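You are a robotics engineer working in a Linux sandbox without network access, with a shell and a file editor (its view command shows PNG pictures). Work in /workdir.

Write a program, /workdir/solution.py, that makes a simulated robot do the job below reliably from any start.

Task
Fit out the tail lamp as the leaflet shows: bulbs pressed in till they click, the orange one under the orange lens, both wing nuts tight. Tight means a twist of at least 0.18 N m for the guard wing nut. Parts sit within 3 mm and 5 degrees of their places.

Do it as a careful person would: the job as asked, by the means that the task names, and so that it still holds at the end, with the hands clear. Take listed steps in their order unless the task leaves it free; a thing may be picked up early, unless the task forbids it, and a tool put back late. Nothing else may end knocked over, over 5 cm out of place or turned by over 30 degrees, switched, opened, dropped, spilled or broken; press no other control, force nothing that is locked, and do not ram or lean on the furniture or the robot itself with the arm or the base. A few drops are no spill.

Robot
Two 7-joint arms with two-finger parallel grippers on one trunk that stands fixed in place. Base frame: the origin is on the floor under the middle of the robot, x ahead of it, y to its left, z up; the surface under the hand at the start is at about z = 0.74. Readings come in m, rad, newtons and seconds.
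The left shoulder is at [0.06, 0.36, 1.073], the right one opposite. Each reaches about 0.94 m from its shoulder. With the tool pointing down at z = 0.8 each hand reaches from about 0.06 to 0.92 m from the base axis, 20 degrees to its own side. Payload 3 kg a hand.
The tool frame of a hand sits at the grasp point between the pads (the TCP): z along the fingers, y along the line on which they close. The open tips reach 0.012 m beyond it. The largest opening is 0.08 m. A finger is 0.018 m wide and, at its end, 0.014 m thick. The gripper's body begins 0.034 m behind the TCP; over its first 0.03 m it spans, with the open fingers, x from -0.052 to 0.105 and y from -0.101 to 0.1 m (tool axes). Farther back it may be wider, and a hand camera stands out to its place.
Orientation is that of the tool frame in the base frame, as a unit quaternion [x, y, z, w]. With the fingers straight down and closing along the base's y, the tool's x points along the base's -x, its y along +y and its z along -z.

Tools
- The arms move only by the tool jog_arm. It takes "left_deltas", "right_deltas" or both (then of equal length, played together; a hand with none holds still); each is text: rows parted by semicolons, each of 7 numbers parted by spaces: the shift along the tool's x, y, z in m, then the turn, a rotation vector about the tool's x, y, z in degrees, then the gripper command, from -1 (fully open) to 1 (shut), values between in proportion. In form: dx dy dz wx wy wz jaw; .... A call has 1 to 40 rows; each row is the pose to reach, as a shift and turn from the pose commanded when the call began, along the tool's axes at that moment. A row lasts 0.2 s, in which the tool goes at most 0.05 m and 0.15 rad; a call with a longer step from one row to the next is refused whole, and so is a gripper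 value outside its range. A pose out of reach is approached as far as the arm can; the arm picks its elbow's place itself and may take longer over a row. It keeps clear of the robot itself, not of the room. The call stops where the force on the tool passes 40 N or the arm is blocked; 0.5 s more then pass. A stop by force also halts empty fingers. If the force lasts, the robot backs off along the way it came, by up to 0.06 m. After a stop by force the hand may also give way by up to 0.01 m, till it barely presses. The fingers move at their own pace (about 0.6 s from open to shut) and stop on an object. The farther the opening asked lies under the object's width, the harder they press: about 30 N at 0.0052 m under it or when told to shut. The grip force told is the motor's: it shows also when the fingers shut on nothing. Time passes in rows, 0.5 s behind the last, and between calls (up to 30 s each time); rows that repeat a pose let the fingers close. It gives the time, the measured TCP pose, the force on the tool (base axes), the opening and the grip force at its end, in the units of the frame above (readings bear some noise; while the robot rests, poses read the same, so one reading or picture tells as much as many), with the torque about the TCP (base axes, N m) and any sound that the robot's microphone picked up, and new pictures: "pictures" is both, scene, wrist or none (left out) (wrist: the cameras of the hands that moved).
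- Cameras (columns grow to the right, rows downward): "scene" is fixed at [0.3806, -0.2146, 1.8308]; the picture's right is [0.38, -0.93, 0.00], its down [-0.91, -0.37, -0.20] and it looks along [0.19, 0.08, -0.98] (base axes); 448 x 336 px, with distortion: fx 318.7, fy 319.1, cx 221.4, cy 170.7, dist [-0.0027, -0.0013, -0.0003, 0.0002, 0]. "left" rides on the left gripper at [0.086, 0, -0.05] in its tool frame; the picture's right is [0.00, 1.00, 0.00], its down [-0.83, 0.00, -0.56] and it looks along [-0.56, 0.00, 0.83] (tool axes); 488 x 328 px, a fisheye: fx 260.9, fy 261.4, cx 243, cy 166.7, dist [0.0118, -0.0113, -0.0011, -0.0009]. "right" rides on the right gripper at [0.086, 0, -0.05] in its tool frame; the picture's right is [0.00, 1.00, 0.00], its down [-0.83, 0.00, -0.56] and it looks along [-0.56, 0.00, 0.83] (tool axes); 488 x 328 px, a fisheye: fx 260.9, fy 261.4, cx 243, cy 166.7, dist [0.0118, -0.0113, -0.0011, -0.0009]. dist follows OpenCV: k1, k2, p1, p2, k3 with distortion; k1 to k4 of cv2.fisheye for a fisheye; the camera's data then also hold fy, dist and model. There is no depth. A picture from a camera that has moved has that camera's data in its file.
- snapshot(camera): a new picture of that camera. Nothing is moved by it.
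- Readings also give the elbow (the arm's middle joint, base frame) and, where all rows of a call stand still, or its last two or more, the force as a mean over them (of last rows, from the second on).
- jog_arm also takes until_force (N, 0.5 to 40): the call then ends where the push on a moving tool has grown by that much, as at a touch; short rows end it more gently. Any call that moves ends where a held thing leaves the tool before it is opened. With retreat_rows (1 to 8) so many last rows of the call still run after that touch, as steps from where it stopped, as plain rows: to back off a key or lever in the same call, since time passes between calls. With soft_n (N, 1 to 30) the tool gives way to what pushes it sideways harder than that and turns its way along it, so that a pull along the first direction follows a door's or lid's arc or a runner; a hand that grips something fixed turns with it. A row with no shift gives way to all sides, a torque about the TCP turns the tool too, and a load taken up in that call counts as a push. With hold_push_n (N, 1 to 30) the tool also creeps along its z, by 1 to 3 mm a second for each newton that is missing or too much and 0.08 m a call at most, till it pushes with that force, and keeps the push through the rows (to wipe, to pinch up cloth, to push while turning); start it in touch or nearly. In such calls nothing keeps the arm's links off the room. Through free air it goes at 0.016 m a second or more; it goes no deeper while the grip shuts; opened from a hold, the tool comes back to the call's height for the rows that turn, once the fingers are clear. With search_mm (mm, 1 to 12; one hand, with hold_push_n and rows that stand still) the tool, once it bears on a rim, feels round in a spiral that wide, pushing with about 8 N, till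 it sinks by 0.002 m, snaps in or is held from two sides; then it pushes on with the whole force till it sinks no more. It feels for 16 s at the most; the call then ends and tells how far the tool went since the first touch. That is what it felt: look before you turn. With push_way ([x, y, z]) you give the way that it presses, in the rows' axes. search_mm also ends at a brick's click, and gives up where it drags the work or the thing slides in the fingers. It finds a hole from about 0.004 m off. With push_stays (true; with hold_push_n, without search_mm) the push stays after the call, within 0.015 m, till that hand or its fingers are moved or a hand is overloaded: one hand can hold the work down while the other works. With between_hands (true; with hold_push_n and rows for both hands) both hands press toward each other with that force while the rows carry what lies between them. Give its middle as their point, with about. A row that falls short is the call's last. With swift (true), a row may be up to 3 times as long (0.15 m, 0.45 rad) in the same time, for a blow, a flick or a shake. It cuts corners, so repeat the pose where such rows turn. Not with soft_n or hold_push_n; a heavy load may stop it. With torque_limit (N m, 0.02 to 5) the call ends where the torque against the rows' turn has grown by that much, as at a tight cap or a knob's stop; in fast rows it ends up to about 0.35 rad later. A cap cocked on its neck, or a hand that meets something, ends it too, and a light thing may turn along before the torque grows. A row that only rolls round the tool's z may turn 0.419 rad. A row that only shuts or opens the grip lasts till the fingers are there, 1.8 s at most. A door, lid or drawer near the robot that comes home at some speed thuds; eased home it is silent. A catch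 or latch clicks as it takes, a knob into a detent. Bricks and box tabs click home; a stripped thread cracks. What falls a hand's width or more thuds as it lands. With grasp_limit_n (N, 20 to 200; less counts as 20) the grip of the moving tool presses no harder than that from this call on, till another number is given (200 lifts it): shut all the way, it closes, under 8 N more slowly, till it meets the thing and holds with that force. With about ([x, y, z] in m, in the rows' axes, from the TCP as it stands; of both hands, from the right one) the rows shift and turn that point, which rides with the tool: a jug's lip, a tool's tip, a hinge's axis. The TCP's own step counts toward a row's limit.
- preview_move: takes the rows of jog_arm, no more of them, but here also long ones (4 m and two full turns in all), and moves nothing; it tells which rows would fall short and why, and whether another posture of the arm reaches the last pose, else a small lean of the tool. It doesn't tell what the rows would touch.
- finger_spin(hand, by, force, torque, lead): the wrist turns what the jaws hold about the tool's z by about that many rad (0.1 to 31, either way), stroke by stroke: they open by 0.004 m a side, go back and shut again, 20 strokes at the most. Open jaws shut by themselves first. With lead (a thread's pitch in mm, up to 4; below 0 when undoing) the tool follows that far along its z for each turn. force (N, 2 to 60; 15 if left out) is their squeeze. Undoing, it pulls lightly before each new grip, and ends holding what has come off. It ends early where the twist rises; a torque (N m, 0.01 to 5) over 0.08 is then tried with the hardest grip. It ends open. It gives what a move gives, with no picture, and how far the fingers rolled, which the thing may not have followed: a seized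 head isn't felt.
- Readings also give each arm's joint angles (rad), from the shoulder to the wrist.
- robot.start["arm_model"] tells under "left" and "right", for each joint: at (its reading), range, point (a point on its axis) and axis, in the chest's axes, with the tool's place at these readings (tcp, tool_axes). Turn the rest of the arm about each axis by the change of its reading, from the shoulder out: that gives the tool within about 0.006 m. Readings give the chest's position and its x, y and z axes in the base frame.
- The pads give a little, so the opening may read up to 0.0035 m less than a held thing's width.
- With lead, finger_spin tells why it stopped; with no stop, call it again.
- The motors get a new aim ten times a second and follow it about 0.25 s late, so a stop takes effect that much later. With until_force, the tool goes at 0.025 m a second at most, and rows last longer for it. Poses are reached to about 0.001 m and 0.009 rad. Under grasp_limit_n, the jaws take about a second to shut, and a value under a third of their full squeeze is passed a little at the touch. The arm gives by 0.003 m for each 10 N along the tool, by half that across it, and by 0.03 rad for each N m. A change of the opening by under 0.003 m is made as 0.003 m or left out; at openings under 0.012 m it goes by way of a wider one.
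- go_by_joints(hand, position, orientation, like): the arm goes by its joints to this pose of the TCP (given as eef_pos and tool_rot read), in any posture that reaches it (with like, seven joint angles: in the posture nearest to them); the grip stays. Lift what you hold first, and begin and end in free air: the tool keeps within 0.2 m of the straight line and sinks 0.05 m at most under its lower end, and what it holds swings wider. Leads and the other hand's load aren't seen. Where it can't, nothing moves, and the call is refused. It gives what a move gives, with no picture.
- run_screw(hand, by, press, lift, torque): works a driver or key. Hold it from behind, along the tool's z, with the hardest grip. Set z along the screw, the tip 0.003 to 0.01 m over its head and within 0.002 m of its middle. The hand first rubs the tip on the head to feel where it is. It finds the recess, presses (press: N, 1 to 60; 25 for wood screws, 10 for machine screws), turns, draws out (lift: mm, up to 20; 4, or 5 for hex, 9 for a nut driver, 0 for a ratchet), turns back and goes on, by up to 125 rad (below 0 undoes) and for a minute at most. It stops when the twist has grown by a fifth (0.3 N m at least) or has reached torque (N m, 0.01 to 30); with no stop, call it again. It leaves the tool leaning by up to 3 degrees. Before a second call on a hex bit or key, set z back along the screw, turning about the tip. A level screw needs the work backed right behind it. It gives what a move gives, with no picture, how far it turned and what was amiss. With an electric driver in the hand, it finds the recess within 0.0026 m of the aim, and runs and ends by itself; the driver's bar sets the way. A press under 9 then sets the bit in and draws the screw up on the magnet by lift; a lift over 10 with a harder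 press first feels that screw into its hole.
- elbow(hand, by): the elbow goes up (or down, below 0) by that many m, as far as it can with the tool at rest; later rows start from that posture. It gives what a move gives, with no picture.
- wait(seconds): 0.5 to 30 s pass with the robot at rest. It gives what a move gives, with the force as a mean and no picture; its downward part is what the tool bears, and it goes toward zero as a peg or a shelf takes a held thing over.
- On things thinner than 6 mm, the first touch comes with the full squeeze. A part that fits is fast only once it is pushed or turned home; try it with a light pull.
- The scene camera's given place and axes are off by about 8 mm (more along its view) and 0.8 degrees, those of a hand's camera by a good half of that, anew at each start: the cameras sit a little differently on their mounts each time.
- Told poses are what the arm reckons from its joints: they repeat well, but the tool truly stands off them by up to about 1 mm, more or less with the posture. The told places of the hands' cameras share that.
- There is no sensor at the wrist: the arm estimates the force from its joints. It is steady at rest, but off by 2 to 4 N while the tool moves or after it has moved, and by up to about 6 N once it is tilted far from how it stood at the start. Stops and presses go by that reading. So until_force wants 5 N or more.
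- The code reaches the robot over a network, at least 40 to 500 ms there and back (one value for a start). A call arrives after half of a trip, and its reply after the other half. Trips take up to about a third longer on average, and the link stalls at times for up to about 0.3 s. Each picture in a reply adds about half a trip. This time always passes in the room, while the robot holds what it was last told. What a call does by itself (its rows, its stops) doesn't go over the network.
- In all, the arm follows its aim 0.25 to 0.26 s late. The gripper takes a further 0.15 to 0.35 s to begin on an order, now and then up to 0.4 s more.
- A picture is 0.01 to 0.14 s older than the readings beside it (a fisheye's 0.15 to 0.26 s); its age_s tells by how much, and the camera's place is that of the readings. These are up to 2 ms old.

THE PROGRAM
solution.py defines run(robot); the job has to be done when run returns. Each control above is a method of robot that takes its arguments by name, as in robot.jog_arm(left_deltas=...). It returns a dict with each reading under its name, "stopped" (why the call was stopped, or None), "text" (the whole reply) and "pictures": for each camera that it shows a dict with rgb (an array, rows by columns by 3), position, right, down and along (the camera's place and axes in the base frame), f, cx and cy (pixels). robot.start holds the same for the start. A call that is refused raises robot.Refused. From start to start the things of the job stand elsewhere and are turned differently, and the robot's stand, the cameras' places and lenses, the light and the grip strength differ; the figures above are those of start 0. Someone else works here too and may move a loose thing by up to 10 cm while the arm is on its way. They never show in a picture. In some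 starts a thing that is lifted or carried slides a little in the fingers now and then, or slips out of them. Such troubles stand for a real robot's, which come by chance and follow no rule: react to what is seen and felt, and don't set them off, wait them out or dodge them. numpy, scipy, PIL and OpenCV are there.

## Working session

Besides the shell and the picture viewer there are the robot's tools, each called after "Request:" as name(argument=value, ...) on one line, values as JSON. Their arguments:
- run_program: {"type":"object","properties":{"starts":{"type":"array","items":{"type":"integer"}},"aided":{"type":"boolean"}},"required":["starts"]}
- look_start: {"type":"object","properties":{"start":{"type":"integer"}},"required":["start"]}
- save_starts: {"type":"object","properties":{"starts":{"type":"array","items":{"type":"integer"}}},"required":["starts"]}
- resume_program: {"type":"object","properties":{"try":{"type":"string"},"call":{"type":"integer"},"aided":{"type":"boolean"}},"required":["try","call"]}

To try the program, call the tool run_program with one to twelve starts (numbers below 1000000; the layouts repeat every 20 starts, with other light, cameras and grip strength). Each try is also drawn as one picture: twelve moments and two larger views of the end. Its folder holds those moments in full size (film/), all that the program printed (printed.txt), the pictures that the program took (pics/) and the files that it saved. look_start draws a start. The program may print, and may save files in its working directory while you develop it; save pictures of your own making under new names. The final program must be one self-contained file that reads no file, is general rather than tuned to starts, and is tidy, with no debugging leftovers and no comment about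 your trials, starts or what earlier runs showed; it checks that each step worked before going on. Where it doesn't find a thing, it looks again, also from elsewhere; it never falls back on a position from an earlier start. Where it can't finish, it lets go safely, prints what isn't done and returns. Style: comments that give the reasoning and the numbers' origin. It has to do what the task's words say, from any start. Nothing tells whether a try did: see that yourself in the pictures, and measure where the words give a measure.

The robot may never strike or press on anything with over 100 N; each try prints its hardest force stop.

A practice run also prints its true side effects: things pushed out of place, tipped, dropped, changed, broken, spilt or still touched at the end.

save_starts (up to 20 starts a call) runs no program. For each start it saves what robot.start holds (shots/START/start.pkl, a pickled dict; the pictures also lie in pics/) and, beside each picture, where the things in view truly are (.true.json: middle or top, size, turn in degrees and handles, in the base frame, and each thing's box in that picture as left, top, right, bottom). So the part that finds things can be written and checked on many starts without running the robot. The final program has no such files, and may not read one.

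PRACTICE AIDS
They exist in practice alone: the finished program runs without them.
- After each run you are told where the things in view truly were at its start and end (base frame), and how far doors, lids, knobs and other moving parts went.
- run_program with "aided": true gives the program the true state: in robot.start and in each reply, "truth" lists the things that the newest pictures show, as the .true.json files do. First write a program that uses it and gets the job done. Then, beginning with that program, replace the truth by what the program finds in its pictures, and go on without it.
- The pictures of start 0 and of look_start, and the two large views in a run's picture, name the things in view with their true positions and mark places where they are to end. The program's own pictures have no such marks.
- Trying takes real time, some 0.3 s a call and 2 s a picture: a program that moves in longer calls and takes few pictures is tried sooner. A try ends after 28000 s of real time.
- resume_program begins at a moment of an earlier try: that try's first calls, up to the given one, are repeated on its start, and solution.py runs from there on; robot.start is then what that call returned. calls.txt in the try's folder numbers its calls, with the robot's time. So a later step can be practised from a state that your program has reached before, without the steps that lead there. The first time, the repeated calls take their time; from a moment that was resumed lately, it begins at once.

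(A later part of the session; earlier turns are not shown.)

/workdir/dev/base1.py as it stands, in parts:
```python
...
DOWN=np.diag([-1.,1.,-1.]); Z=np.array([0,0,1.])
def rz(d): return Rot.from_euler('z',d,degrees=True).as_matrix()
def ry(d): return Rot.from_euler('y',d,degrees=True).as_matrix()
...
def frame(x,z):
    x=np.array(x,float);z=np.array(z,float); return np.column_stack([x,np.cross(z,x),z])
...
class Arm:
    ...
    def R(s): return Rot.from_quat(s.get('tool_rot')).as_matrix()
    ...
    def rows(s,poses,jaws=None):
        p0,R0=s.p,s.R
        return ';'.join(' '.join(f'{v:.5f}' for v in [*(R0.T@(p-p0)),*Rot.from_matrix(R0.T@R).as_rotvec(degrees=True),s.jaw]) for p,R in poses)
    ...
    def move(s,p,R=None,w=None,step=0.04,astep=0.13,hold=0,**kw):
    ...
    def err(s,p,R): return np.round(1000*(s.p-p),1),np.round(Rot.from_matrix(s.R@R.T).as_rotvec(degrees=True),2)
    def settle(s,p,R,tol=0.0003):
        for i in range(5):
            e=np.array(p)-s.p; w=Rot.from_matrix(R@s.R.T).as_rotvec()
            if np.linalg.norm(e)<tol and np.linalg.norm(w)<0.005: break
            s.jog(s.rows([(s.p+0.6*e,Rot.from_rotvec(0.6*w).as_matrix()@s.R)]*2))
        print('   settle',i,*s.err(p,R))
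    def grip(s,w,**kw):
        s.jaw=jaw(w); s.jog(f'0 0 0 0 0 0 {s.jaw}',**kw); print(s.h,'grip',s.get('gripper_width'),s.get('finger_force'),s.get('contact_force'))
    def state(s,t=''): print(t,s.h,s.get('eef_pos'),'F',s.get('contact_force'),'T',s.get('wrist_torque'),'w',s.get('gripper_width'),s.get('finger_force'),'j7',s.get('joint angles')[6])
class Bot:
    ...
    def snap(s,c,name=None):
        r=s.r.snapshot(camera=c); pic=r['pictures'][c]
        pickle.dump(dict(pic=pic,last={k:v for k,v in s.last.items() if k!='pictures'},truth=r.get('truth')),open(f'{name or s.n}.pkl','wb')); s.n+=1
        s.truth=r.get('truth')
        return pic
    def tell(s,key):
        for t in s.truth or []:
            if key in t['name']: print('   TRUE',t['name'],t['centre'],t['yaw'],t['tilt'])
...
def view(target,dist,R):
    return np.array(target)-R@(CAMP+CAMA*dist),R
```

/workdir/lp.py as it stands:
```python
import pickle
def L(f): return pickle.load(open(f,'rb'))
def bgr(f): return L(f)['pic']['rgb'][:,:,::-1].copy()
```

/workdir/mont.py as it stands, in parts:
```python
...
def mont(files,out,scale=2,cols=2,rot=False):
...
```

```bash
cd /workdir; head -24 runs/007_start0/printed.txt; tail -14 runs/007_start0/calls.txt; python3 -c "
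from lp import *; from mont import mont; import glob
mont([bgr(f) for f in sorted(glob.glob('runs/007_start0/*.pkl'))],'v/m.png',1.3,3,True)"
```

```text
   settle 4 [0.4 0.  0. ] [ 0.    0.   -0.35]
above right [0.6067, 0.0964, 0.8176] F [0.2, 0.0, 0.8] T [0.03, 0.01, 0.04] w 0.0188 29.5 j7 1.026
right stopped: stopped in row 10 (right hand): the force on the tool changed by as much as was asked; the commanded pose now lies on the row's line, as far along as the tool got
touch 0.003 0 0 right [0.6067, 0.0965, 0.8141] F [0.2, 0.0, 1.5] T [0.03, -0.07, 0.06] w 0.0188 30.2 j7 1.018
(array([0.4, 0.1, 0.5]), array([0.03, 0.11, 0.12]))
   TRUE orange bulb [0.606, 0.097, 0.797] 91.0 0
   settle 4 [ 0.3 -0.4  0. ] [0.03 0.11 0.12]
above right [0.6048, 0.096, 0.8176] F [-1.5, 0.7, -0.4] T [-0.06, -0.07, 0.03] w 0.0188 30.1 j7 1.019
right stopped: stopped in row 10 (right hand): the force on the tool changed by as much as was asked; the commanded pose now lies on the row's line, as far along as the tool got
touch 0.0012 0 0 right [0.6038, 0.0966, 0.8119] F [-0.9, -0.6, 0.0] T [0.08, -0.09, 0.02] w 0.0188 30.0 j7 1.021
(array([-0.7,  0.2, -1.7]), array([ 0.08, -0.14,  0.01]))
   TRUE orange bulb [0.603, 0.097, 0.795] 91.0 0
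   settle 2 [-0.1  0.   0.2] [ 0.08 -0.14  0.01]
above right [0.602, 0.0964, 0.8178] F [-1.0, -1.2, -0.3] T [0.09, -0.18, -0.07] w 0.0188 29.7 j7 1.023
touch -0.0012 0 0 right [0.6025, 0.0962, 0.8085] F [1.2, -0.1, 0.5] T [-0.01, -0.24, 0.02] w 0.0188 30.4 j7 1.023
(array([ 0.4, -0.2, -5.1]), array([-0.08,  0.14,  0.01]))
   TRUE orange bulb [0.602, 0.096, 0.791] 91.0 1
right stopped: stopped in row 10 (right hand): it sank and bears again, or is held from two sides; the commanded pose is now the measured one
time: 150.0
left_eef_pos: [0.5001, 0.2997, 1.0503]
left_tool_rot: [0.003, 1.0, 0.0, -0.001]
left_contact_force: [-0.5, 1.0, -1.0]
left_mean force: [-0.68, 0.99, -0.98]
left_wrist_torque: [0.12, 0.09, -0.17]
94 137.4 s jog_arm
95 137.6 s snapshot
96 138.5 s jog_arm
97 139.5 s jog_arm
98 140.6 s jog_arm
99 143.2 s jog_arm
100 143.4 s snapshot
101 150.0 s jog_arm
102 150.1 s snapshot
103 152.8 s jog_arm
104 153.0 s snapshot
105 155.1 s jog_arm
106 156.2 s jog_arm
107 156.3 s snapshot
```

View /workdir/v/m.png

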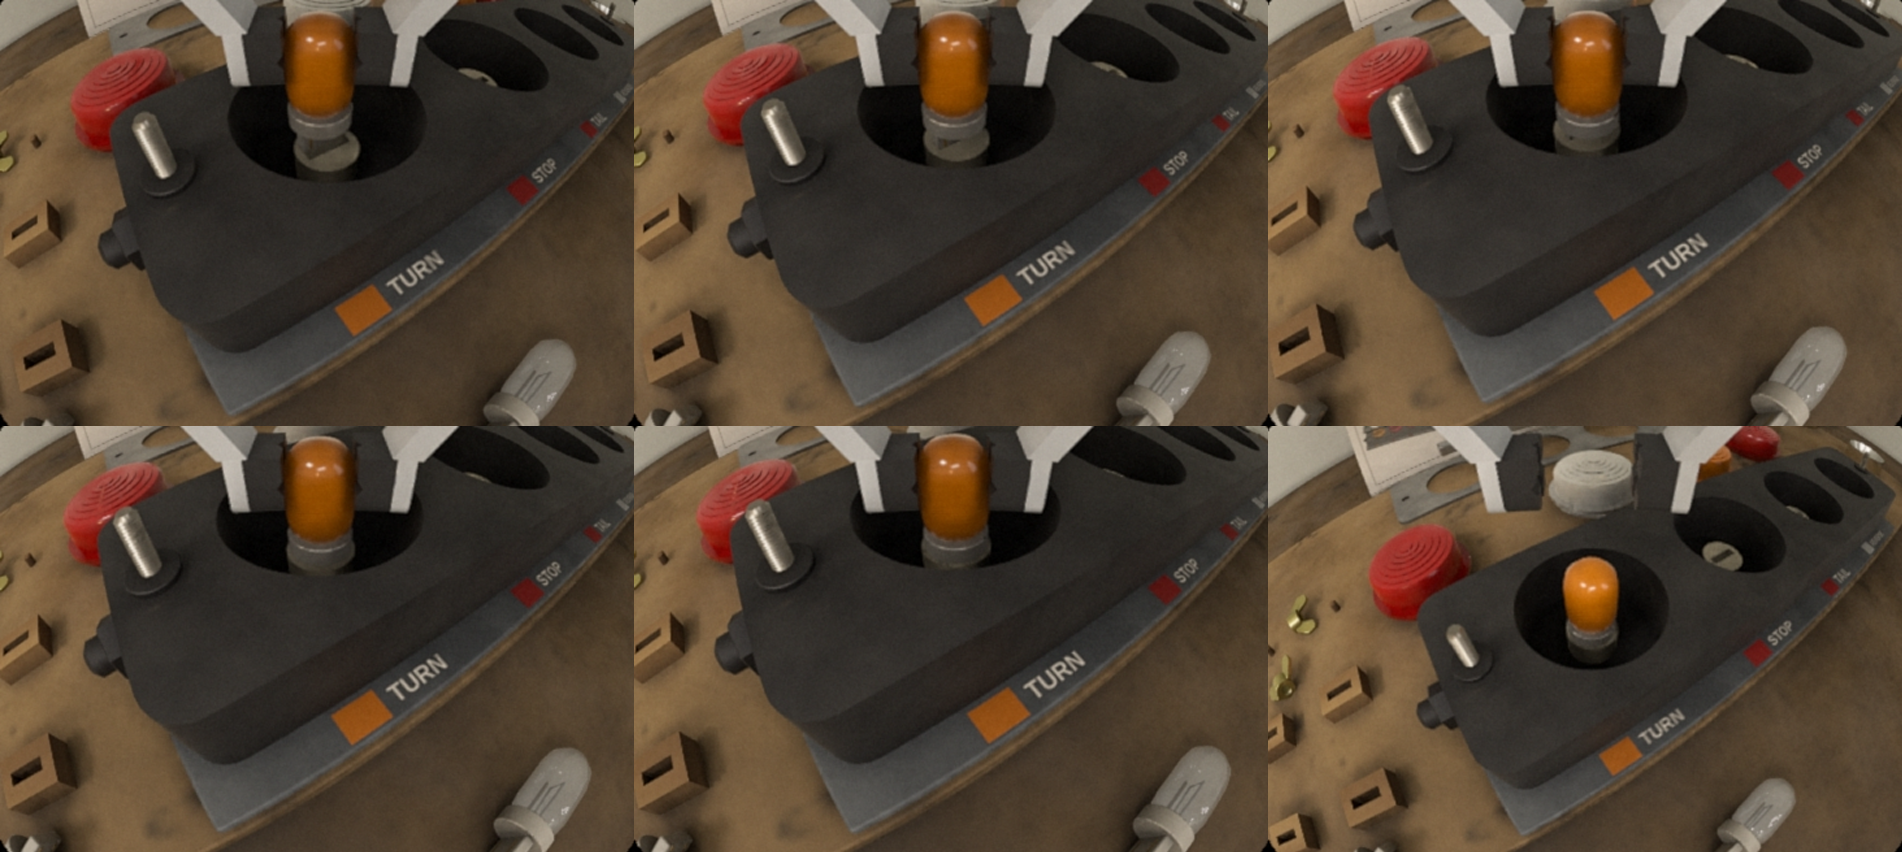

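```bash
cd /workdir; cat dev/base1.py > solution.py; cat >> solution.py <<'E'
def run(robot):
    b=Bot(robot); L,R=b.L,b.Rt
    H=np.array([0.6033,-0.0296,0.790]); W=[H+[0,y,0] for y in (0.126,0.042,-0.042,-0.126)]
    def pick(A,p,G,w,lim):
        p=np.array(p); A.move([*A.p[:2],max(A.p[2],0.88)]); A.move([*p[:2],0.88],G,w=w); A.move(p+Z*0.03,G); A.move(p,G,step=0.01,until_force=10); A.grip(0,grasp_limit_n=lim); A.move([*p[:2],0.88],G)
    def place(A,p,G,w):
        p=np.array(p); A.move([*p[:2],0.88],G); A.move(p+Z*0.016,G); A.settle(p+Z*0.016,G); b.snap(A.h); A.move(p,G,step=0.003,until_force=6); A.state('placed'); A.grip(w); A.move([*p[:2],0.88],G); b.snap(A.h)
    G=rz(90)@DOWN
    for k,c in ((0,[0.64,-0.378]),(1,[0.759,-0.262]),(2,[0.764,-0.407])):
        pick(R,[*c,0.778],G,0.075,25); place(R,W[k]+Z*0.0135,G,0.068); b.tell('bowl')
    pick(R,[0.703,-0.076,0.778],DOWN,0.075,25); place(R,W[0]+Z*0.020,G,0.066); b.tell('orange lens')
    pick(R,[0.715,-0.18,0.778],DOWN,0.075,25); place(R,W[1]+Z*0.020,G,0.066); b.tell('red lens')
    pick(R,[0.715,0.02,0.778],DOWN,0.075,25); place(R,W[3]+Z*0.020,G,0.066); b.tell('white lens')
    R.move([0.5,-0.3,1.0],DOWN)
    pick(L,[0.703,0.155,0.778],DOWN,0.075,25); place(L,W[2]+Z*0.020,rz(-90)@DOWN,0.066); b.tell('red lens')
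    L.move([0.5,0.3,1.0],DOWN)
    for y in (0.18,-0.24):
        A=L if y>0 else R
        A.move(*view([0.603,y,0.8],0.16,DOWN),hold=2); b.snap(A.h); A.move([0.5,0.3*A.side,1.0],DOWN)
    R.move([0.7,-0.03,0.9],G,w=0.04)
    for t in (0,10,20,30):
        print(t,robot.preview_move(right_deltas=R.rows([(np.array([0.82,-0.03,0.79]),ry(-t)@G)]))['text'])
        print(t,robot.preview_move(right_deltas=R.rows([(np.array([0.87,-0.03,0.79]),ry(-t)@G)]))['text'])
    b.snap('scene')
E
```

```text
(no output)
```

Request:
resume_program(try="runs/007_start0", call=107, aided=true)

```text
start 0: the program ran to its end; ended at 337 s after 136 calls; force stops 0; side effects: none; picture: runs/008_start0/film.png
truly, at the start (base frame, m): lamp guard middle [0.82, -0.03, 0.771], turned -90.0 degrees; reflector bowl middle [0.64, -0.378, 0.763], turned 157.0 degrees; orange lens middle [0.703, -0.076, 0.767], turned -7.0 degrees; reflector bowl middle [0.543, -0.421, 0.761], turned -39.0 degrees; red lens middle [0.703, 0.155, 0.767], turned 168.0 degrees; reflector bowl middle [0.759, -0.262, 0.763], turned 90.0 degrees; red lens middle [0.715, -0.18, 0.767], turned -90.0 degrees; reflector bowl middle [0.764, -0.407, 0.763], turned 115.0 degrees; white lens middle [0.715, 0.02, 0.767], turned -90.0 degrees; orange bulb middle [0.624, 0.402, 0.75], turned 88.0 degrees; clear bulb middle [0.496, 0.086, 0.75], turned -85.0 degrees; clear bulb middle [0.557, 0.239, 0.762], turned -154.0 degrees; clear bulb middle [0.519, 0.232, 0.75], turned 114.0 degrees; guard wing nut middle [0.686, 0.269, 0.759], turned 113.0 degrees; guard wing nut middle [0.732, 0.249, 0.759], turned 8.0 degrees; tail lamp housing middle [0.599, -0.024, 0.782], turned -90.0 degrees
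truly, at the end (base frame, m): lamp guard middle [0.82, -0.03, 0.771], turned -90.0 degrees; orange lens middle [0.603, 0.097, 0.801], turned 83.0 degrees; reflector bowl middle [0.543, -0.421, 0.761], turned -38.0 degrees; red lens middle [0.603, -0.071, 0.801], turned 78.0 degrees; red lens middle [0.604, 0.012, 0.801], turned 1.0 degrees; white lens middle [0.603, -0.155, 0.801], turned 0.0 degrees; clear bulb middle [0.496, 0.086, 0.75], turned -85.0 degrees; clear bulb middle [0.557, 0.239, 0.762], turned -154.0 degrees; clear bulb middle [0.519, 0.232, 0.75], turned 114.0 degrees; guard wing nut middle [0.686, 0.269, 0.759], turned 113.0 degrees; guard wing nut middle [0.732, 0.249, 0.759], turned 8.0 degrees; tail lamp job board middle [0.705, -0.03, 0.751], turned -90.0 degrees; tail lamp housing middle [0.599, -0.024, 0.782], turned -90.0 degrees; tail lamp leaflet middle [0.985, -0.03, 0.873], turned -90.0 degrees
0.773] 90.0 0
   TRUE reflector bowl [0.603, -0.072, 0.773] 114.0 0
right grip 0.0556 24.3 [-0.1, -0.4, -0.6]
   settle 4 [ 0.2 -0.1 -0. ] [-0.24 -0.08 -0.16]
right stopped: stopped in row 6 (right hand): the force on the tool changed by as much as was asked; the commanded pose now lies on the row's line, as far along as the tool got
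placed right [0.6032, 0.0963, 0.8124] F [-2.2, -0.8, 0.3] T [0.1, -0.16, 0.16] w 0.0556 23.9 j7 -0.923
right grip 0.0656 0.1 [-2.4, -0.3, 0.2]
   TRUE orange lens [0.603, 0.097, 0.801] 83.0 0
right grip 0.0564 24.3 [-1.3, -0.5, 0.8]
   settle 4 [-0.1 -0.4  0.3] [ 0.41 -0.24  0.16]
right stopped: stopped in row 6 (right hand): the force on the tool changed by as much as was asked; the commanded pose now lies on the row's line, as far along as the tool got
placed right [0.6036, 0.0123, 0.815] F [-1.5, 1.5, 0.2] T [-0.13, -0.2, -0.01] w 0.0564 23.0 j7 -1.021
right grip 0.0664 0.0 [-1.3, 1.6, 0.6]
   TRUE red lens [0.703, 0.155, 0.767] 168.0 0
   TRUE red lens [0.604, 0.012, 0.801] 1.0 0
right grip 0.0564 23.4 [0.0, -0.9, 0.6]
   settle 4 [-0.4 -0.5  0.1] [ 0.    0.16 -0.16]
right stopped: stopped in row 6 (right hand): the force on the tool changed by as much as was asked; the commanded pose now lies on the row's line, as far along as the tool got
placed right [0.6033, -0.1558, 0.8123] F [-1.7, -0.2, 0.7] T [-0.08, -0.16, 0.15] w 0.0564 22.9 j7 -1.306
right grip 0.0664 0.1 [-1.9, 0.1, 1.0]
   TRUE white lens [0.603, -0.155, 0.801] 0.0 0
left grip 0.0556 24.1 [0.7, 1.1, -0.1]
   settle 4 [ 0.   0.  -0.4] [ 0.16 -0.16  0.16]
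placed left [0.6029, -0.0715, 0.8117] F [0.3, 1.4, 3.1] T [-0.09, 0.17, 0.04] w 0.0556 23.8 j7 -0.536
left grip 0.0664 0.0 [0.3, 0.9, 0.2]
   TRUE red lens [0.603, -0.071, 0.801] 78.0 0
   TRUE red lens [0.604, 0.012, 0.801] 1.0 0
0 right hand would fall short: row 1 (row 1: the arm is stretched; short by 0.033 m and 0.0 rad; no clear posture reaches the last pose from here)
0 right hand would fall short: row 1 (row 1: the arm is stretched; short by 0.087 m and 0.0 rad; no clear posture reaches the last pose from here)
10 every row is in reach
10 right hand would fall short: row 1 (row 1: the arm is stretched; short by 0.06 m and 0.052 rad; no clear posture reaches the last pose from here)
20 every row is in reach
20 right hand would fall short: row 1 (row 1: the arm is stretched; short by 0.025 m and 0.035 rad; no clear posture reaches the last pose from here)
30 every row is in reach
30 every row is in reach
```

```bash
cd /workdir; head -18 runs/008_start0/printed.txt; tail -2 runs/008_start0/calls.txt; python3 -c "
from lp import *; from mont import mont; import glob
mont([bgr(f'runs/008_start0/{i}.pkl') for i in (0,1,4,6,7,10,13,14,15)],'v/m.png',1.3,3,True)"
```

```text
right grip 0.0572 23.6 [-1.1, 0.2, 1.0]
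   settle 4 [-0.1  0.  -0.1] [ 0.    0.   -0.16]
placed right [0.6034, 0.0964, 0.8044] F [-1.5, 0.0, -0.4] T [0.03, -0.21, 0.1] w 0.0572 24.1 j7 -0.935
right grip 0.068 0.0 [-1.0, 0.1, 1.9]
   TRUE reflector bowl [0.603, 0.096, 0.773] 157.0 0
   TRUE reflector bowl [0.543, -0.421, 0.761] -38.0 24
   TRUE reflector bowl [0.759, -0.262, 0.763] 90.0 0
   TRUE reflector bowl [0.764, -0.407, 0.763] 115.0 0
right grip 0.0572 23.4 [-1.9, -0.4, 1.0]
   settle 1 [-0.1 -0.  -0.2] [-0.08  0.08  0.16]
right stopped: stopped in row 6 (right hand): the force on the tool changed by as much as was asked; the commanded pose now lies on the row's line, as far along as the tool got
placed right [0.6035, 0.0131, 0.8043] F [-0.5, 0.3, 2.7] T [-0.08, -0.04, 0.07] w 0.0572 23.9 j7 -1.042
right grip 0.068 0.1 [0.0, 0.7, 1.5]
   TRUE reflector bowl [0.603, 0.096, 0.773] 157.0 0
   TRUE reflector bowl [0.543, -0.421, 0.761] -38.0 24
   TRUE reflector bowl [0.603, 0.012, 0.773] 90.0 0
   TRUE reflector bowl [0.764, -0.407, 0.763] 115.0 0
right grip 0.0572 24.0 [-0.6, 0.3, -1.5]
242 336.3 s preview_move
243 336.4 s snapshot
```

View /workdir/v/m.png

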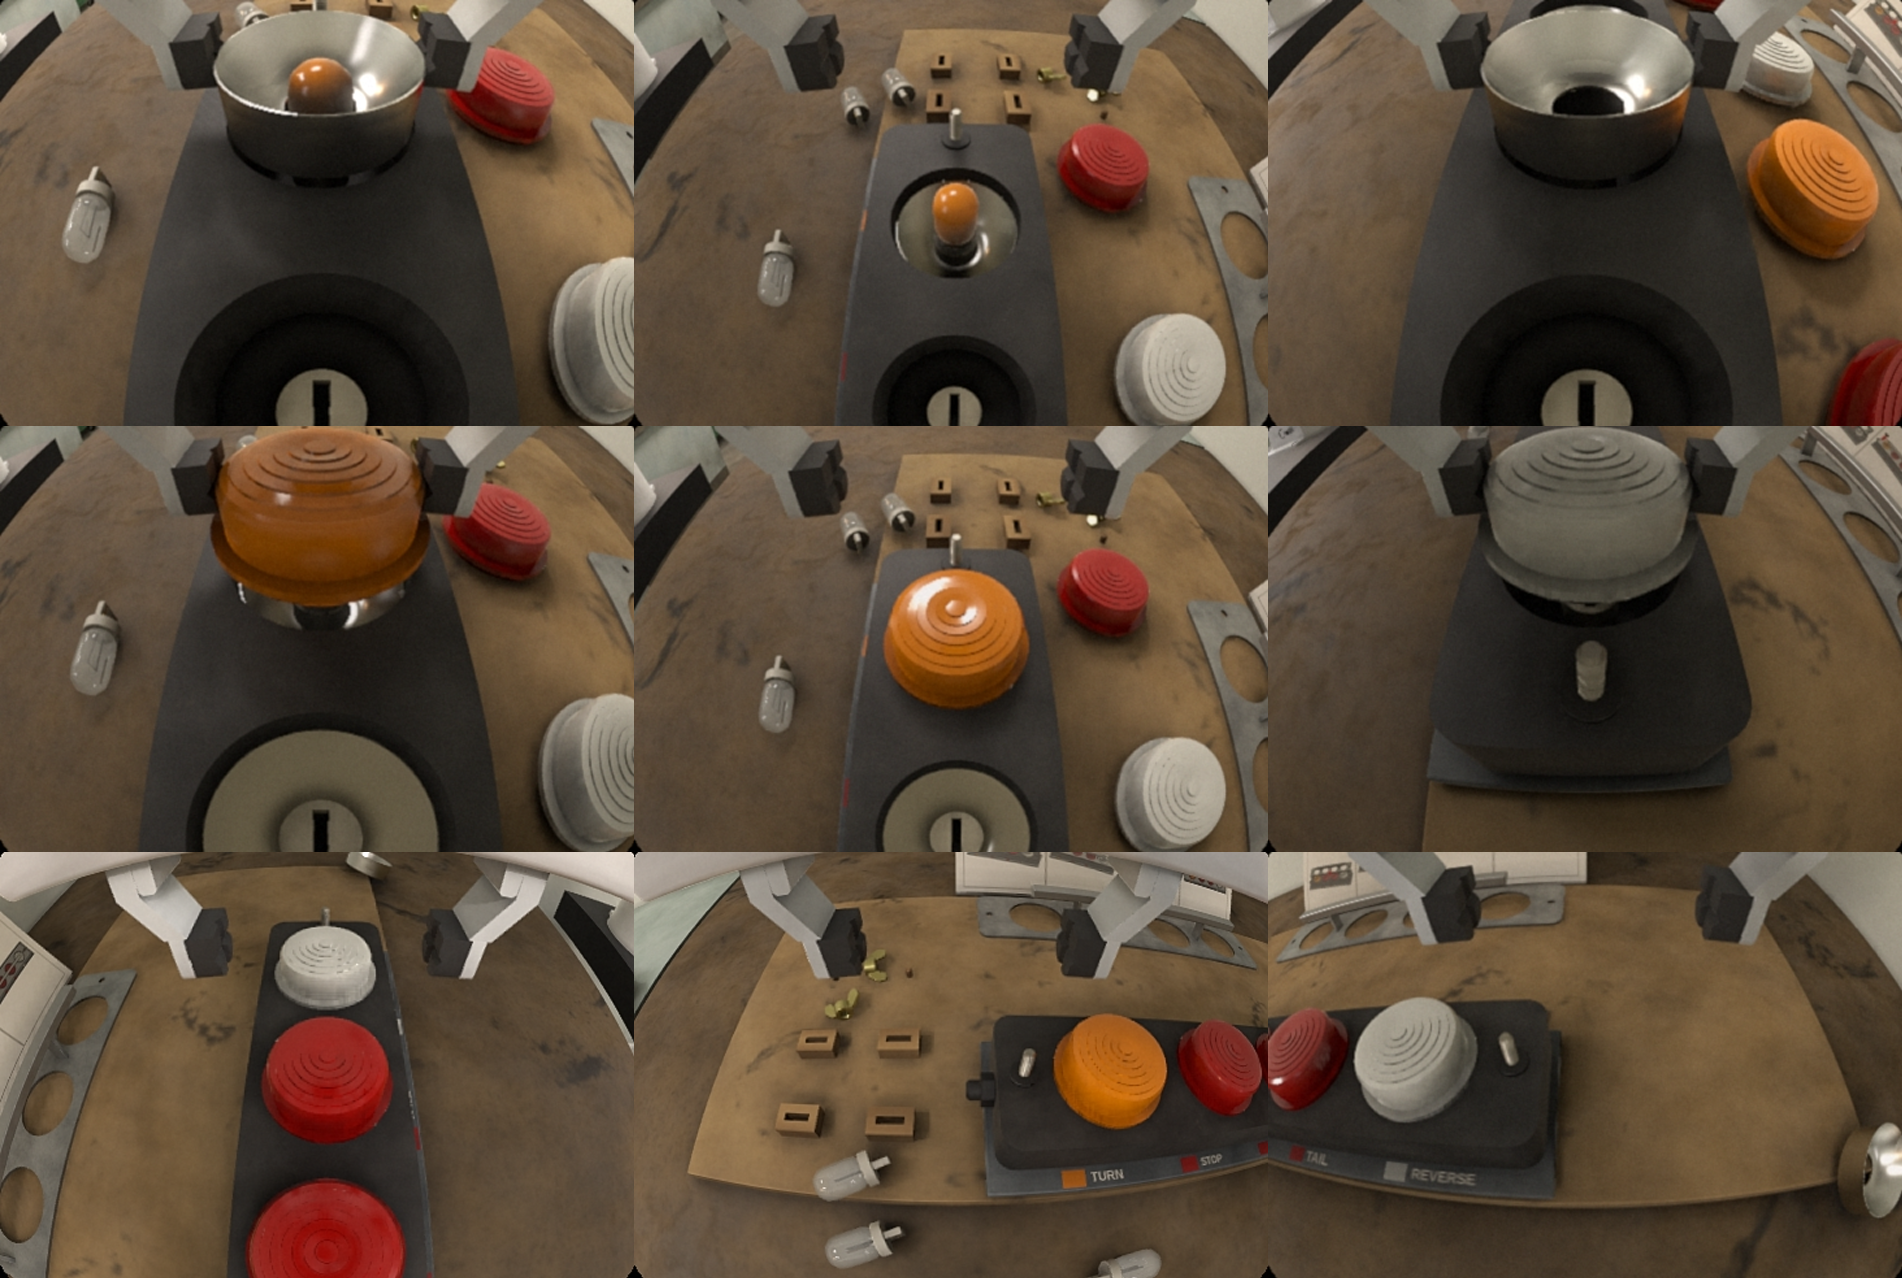

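```bash
cd /workdir; cat dev/base1.py > solution.py; cat >> solution.py <<'E'
def run(robot):
    b=Bot(robot); L,R=b.L,b.Rt
    H=np.array([0.6033,-0.0296,0.790])
    G=ry(-28)@rz(90)@DOWN; g=np.array([0.82,-0.0296,0.787])-G[:,2]*0.004
    R.move(g-G[:,2]*0.07,G,w=0.03); b.snap('right'); R.move(g-G[:,2]*0.02,G); R.move(g,G,step=0.01,until_force=10); b.snap('right')
    R.grip(0,grasp_limit_n=60); b.snap('right'); b.tell('lamp guard')
    R.move(g+[-0.03,0,0.09],G,step=0.02); R.state(); b.snap('right'); b.tell('lamp guard')
    p=g+[H[0]-0.82,0,0.04]
    R.move(p+Z*0.05,G); R.move(p+Z*0.03,G); R.settle(p+Z*0.03,G); b.snap('right'); b.tell('lamp guard')
    L.move(*view([0.6,0.14,0.81],0.17,DOWN),hold=2); b.snap('left')
    R.move(p-Z*0.002,G,step=0.003,until_force=8); R.state(); print(R.err(p,G)); b.snap('left'); b.tell('lamp guard')
    R.grip(0.03); R.move(R.p-G[:,2]*0.06); b.snap('left'); b.tell('lamp guard')
    R.move([0.5,-0.3,1.0],DOWN)
    # nut A
    c=np.array([0.686,0.269,0.759]); u=np.array([0.92,0.39,0]); G=frame(-u,-Z); g=c+u*0.0025; g[2]=0.752+0.013
    L.move(g+Z*0.12,G,w=0.042); L.move(g+Z*0.04,G); L.settle(g+Z*0.04,G); b.snap('left'); L.move(g,G,step=0.008,until_force=8); L.state(); b.snap('left')
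    L.grip(0,grasp_limit_n=20); L.move(g+Z*0.1,G); b.snap('left'); b.tell('nut')
    S=np.array([0.45,0.27,0.740]); L.move(S+Z*0.1,DOWN); L.move(S+Z*0.025,DOWN); L.move(S+Z*0.013,DOWN,step=0.003,until_force=6); L.state(); L.grip(0.04); b.snap('left'); b.tell('nut')
    k=S+Z*0.007    # contact point
    T1=ry(48)@DOWN; off=np.array([0.0055,0,0.006])
    L.move(S+Z*0.02,DOWN); L.move(k-T1@off+Z*0.004,T1); L.move(k-T1@off,T1,step=0.002,until_force=6); L.state(); b.snap('left'); b.tell('nut')
    L.grip(0); L.move(L.p+Z*0.03); b.snap('left'); b.tell('nut')
    T2=ry(-32)@DOWN; k2=S+Z*0.013
    L.move(k2-T2@off+Z*0.02,T2); b.snap('left'); b.tell('nut')
    L.move(k2-T2@off,T2,step=0.002,until_force=6); L.state(); b.snap('left'); b.tell('nut')
    L.grip(0.045); b.snap('left'); b.tell('nut')
    L.move(L.p+Z*0.04); L.move(S+Z*0.06,DOWN,hold=2); b.snap('left'); b.tell('nut')
    L.move(S+Z*0.06,rz(-90)@DOWN,hold=2); b.snap('left')
E
```

```text
(no output)
```

Request:
resume_program(try="runs/008_start0", call=243, aided=true)

```text
start 0: the program ran to its end; ended at 405 s after 59 calls; force stops 1, the hardest at 40 N; side effects: none; picture: runs/009_start0/film.png
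truly, at the start (base frame, m): lamp guard middle [0.82, -0.03, 0.771], turned -90.0 degrees; reflector bowl middle [0.64, -0.378, 0.763], turned 157.0 degrees; orange lens middle [0.703, -0.076, 0.767], turned -7.0 degrees; reflector bowl middle [0.543, -0.421, 0.761], turned -39.0 degrees; red lens middle [0.703, 0.155, 0.767], turned 168.0 degrees; reflector bowl middle [0.759, -0.262, 0.763], turned 90.0 degrees; red lens middle [0.715, -0.18, 0.767], turned -90.0 degrees; reflector bowl middle [0.764, -0.407, 0.763], turned 115.0 degrees; white lens middle [0.715, 0.02, 0.767], turned -90.0 degrees; orange bulb middle [0.624, 0.402, 0.75], turned 88.0 degrees; clear bulb middle [0.496, 0.086, 0.75], turned -85.0 degrees; clear bulb middle [0.557, 0.239, 0.762], turned -154.0 degrees; clear bulb middle [0.519, 0.232, 0.75], turned 114.0 degrees; guard wing nut middle [0.686, 0.269, 0.759], turned 113.0 degrees; guard wing nut middle [0.732, 0.249, 0.759], turned 8.0 degrees; tail lamp housing middle [0.599, -0.024, 0.782], turned -90.0 degrees
truly, at the end (base frame, m): lamp guard middle [0.603, -0.029, 0.826], turned -90.0 degrees; orange lens middle [0.603, 0.097, 0.801], turned 83.0 degrees; reflector bowl middle [0.543, -0.421, 0.761], turned -38.0 degrees; red lens middle [0.604, -0.071, 0.801], turned 77.0 degrees; red lens middle [0.604, 0.014, 0.804], turned 43.0 degrees; white lens middle [0.603, -0.155, 0.801], turned 0.0 degrees; clear bulb middle [0.496, 0.086, 0.75], turned -85.0 degrees; clear bulb middle [0.559, 0.239, 0.762], turned -155.0 degrees; clear bulb middle [0.519, 0.232, 0.75], turned 114.0 degrees; guard wing nut middle [0.437, 0.266, 0.747], turned 47.0 degrees; guard wing nut middle [0.732, 0.249, 0.759], turned 8.0 degrees;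 tail lamp housing middle [0.599, -0.024, 0.782], turned -90.0 degrees; tail lamp job board middle [0.705, -0.03, 0.751], turned -90.0 degrees
0.0164 30.5 j7 -0.984
   TRUE lamp guard [0.792, -0.031, 0.86] -89.0 1
   settle 4 [-0.3  0.3 -0. ] [ 0.06 -0.25  0.1 ]
   TRUE lamp guard [0.604, -0.03, 0.84] -90.0 0
right stopped: stopped in row 6 (right hand): the force on the tool changed by as much as was asked; the commanded pose now lies on the row's line, as far along as the tool got
 right [0.6009, -0.0288, 0.8497] F [-0.2, 1.5, -3.3] T [0.15, -0.09, -0.05] w 0.0164 29.8 j7 -0.613
(array([-0.5,  0.8, 19.2]), array([ 0.22, -0.25,  0.14]))
   TRUE lamp guard [0.604, -0.03, 0.83] -90.0 0
right grip 0.0304 0.0 [-1.0, 0.9, -0.3]
   TRUE lamp guard [0.603, -0.029, 0.826] -90.0 2
   settle 3 [ 0.1 -0.2 -0.1] [ 0.    0.   -0.02]
 left [0.6883, 0.27, 0.7647] F [-0.5, 0.6, 0.5] T [0.03, 0.03, 0.13] w 0.042 0.2 j7 0.866
left grip 0.03 17.8 [-0.3, 0.6, 0.5]
   TRUE guard wing nut [0.685, 0.269, 0.859] 113.0 90
   TRUE guard wing nut [0.732, 0.249, 0.759] 8.0 90
 left [0.4507, 0.27, 0.7531] F [0.6, 1.0, 0.4] T [-0.09, 0.24, 0.03] w 0.03 17.2 j7 0.84
left grip 0.04 0.0 [0.7, 0.7, 0.7]
   TRUE guard wing nut [0.448, 0.27, 0.747] 90.0 90
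   TRUE guard wing nut [0.732, 0.249, 0.759] 8.0 90
left stopped: stopped in row 7 (left hand): the force on the tool passed its limit at 40 N (the readings are from after the stop); the commanded pose is now the measured one
left stopped: stopped in row 3 (left hand): the force on the tool changed by as much as was asked; the commanded pose now lies on the row's line, as far along as the tool got
 left [0.4593, 0.2693, 0.7549] F [-0.6, 0.8, 0.9] T [-0.13, -0.03, -0.02] w 0.04 0.1 j7 0.4
   TRUE guard wing nut [0.448, 0.27, 0.747] 90.0 90
   TRUE guard wing nut [0.732, 0.249, 0.759] 8.0 90
left stopped: stopped in row 1 (left hand): the held thing left the tool; the commanded pose is now the measured one
left grip 0.0 0.0 [-0.3, 1.1, 2.1]
   TRUE guard wing nut [0.437, 0.266, 0.747] 47.0 90
   TRUE guard wing nut [0.732, 0.249, 0.759] 8.0 90
   TRUE guard wing nut [0.437, 0.266, 0.747] 47.0 90
   TRUE guard wing nut [0.732, 0.249, 0.759] 8.0 90
 left [0.4502, 0.2704, 0.7606] F [-0.9, 1.5, 0.3] T [0.11, 0.0, 0.05] w 0.0 0.1 j7 1.813
   TRUE guard wing nut [0.437, 0.266, 0.747] 47.0 90
   TRUE guard wing nut [0.732, 0.249, 0.759] 8.0 90
left grip 0.0448 0.0 [-0.8, 1.6, 0.3]
   TRUE guard wing nut [0.437, 0.266, 0.747] 47.0 90
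   TRUE guard wing nut [0.732, 0.249, 0.759] 8.0 90
   TRUE guard wing nut [0.437, 0.266, 0.747] 47.0 90
   TRUE guard wing nut [0.732, 0.249, 0.759] 8.0 90
```

```bash
cd /workdir; head -5 runs/009_start0/printed.txt; cat runs/009_start0/calls.txt | sed -n 244,262p; python3 -c "
from lp import *; from mont import mont; import glob
mont([bgr(f'runs/009_start0/{i}.pkl') for i in (0,2,4,5,6,7,9,10,12)],'v/m.png',1.3,3,True)"
```

```text
right grip 0.0164 30.1 [-3.2, -0.4, -0.2]
   TRUE lamp guard [0.821, -0.03, 0.771] -90.0 0
 right [0.7884, -0.0306, 0.8796] F [-1.6, -0.1, -4.0] T [0.11, -0.2, 0.03] w 0.0164 30.5 j7 -0.984
   TRUE lamp guard [0.792, -0.031, 0.86] -89.0 1
   settle 4 [-0.3  0.3 -0. ] [ 0.06 -0.25  0.1 ]
244 338.4 s jog_arm
245 338.5 s snapshot
246 339.6 s jog_arm
247 341.1 s jog_arm
248 341.2 s snapshot
249 342.5 s jog_arm
250 342.6 s snapshot
251 344.4 s jog_arm
252 344.5 s snapshot
253 346.2 s jog_arm
254 347.0 s jog_arm
255 348.1 s jog_arm
256 349.1 s jog_arm
257 350.2 s jog_arm
258 351.2 s jog_arm
259 352.2 s jog_arm
260 352.4 s snapshot
261 354.8 s jog_arm
262 354.9 s snapshot
```

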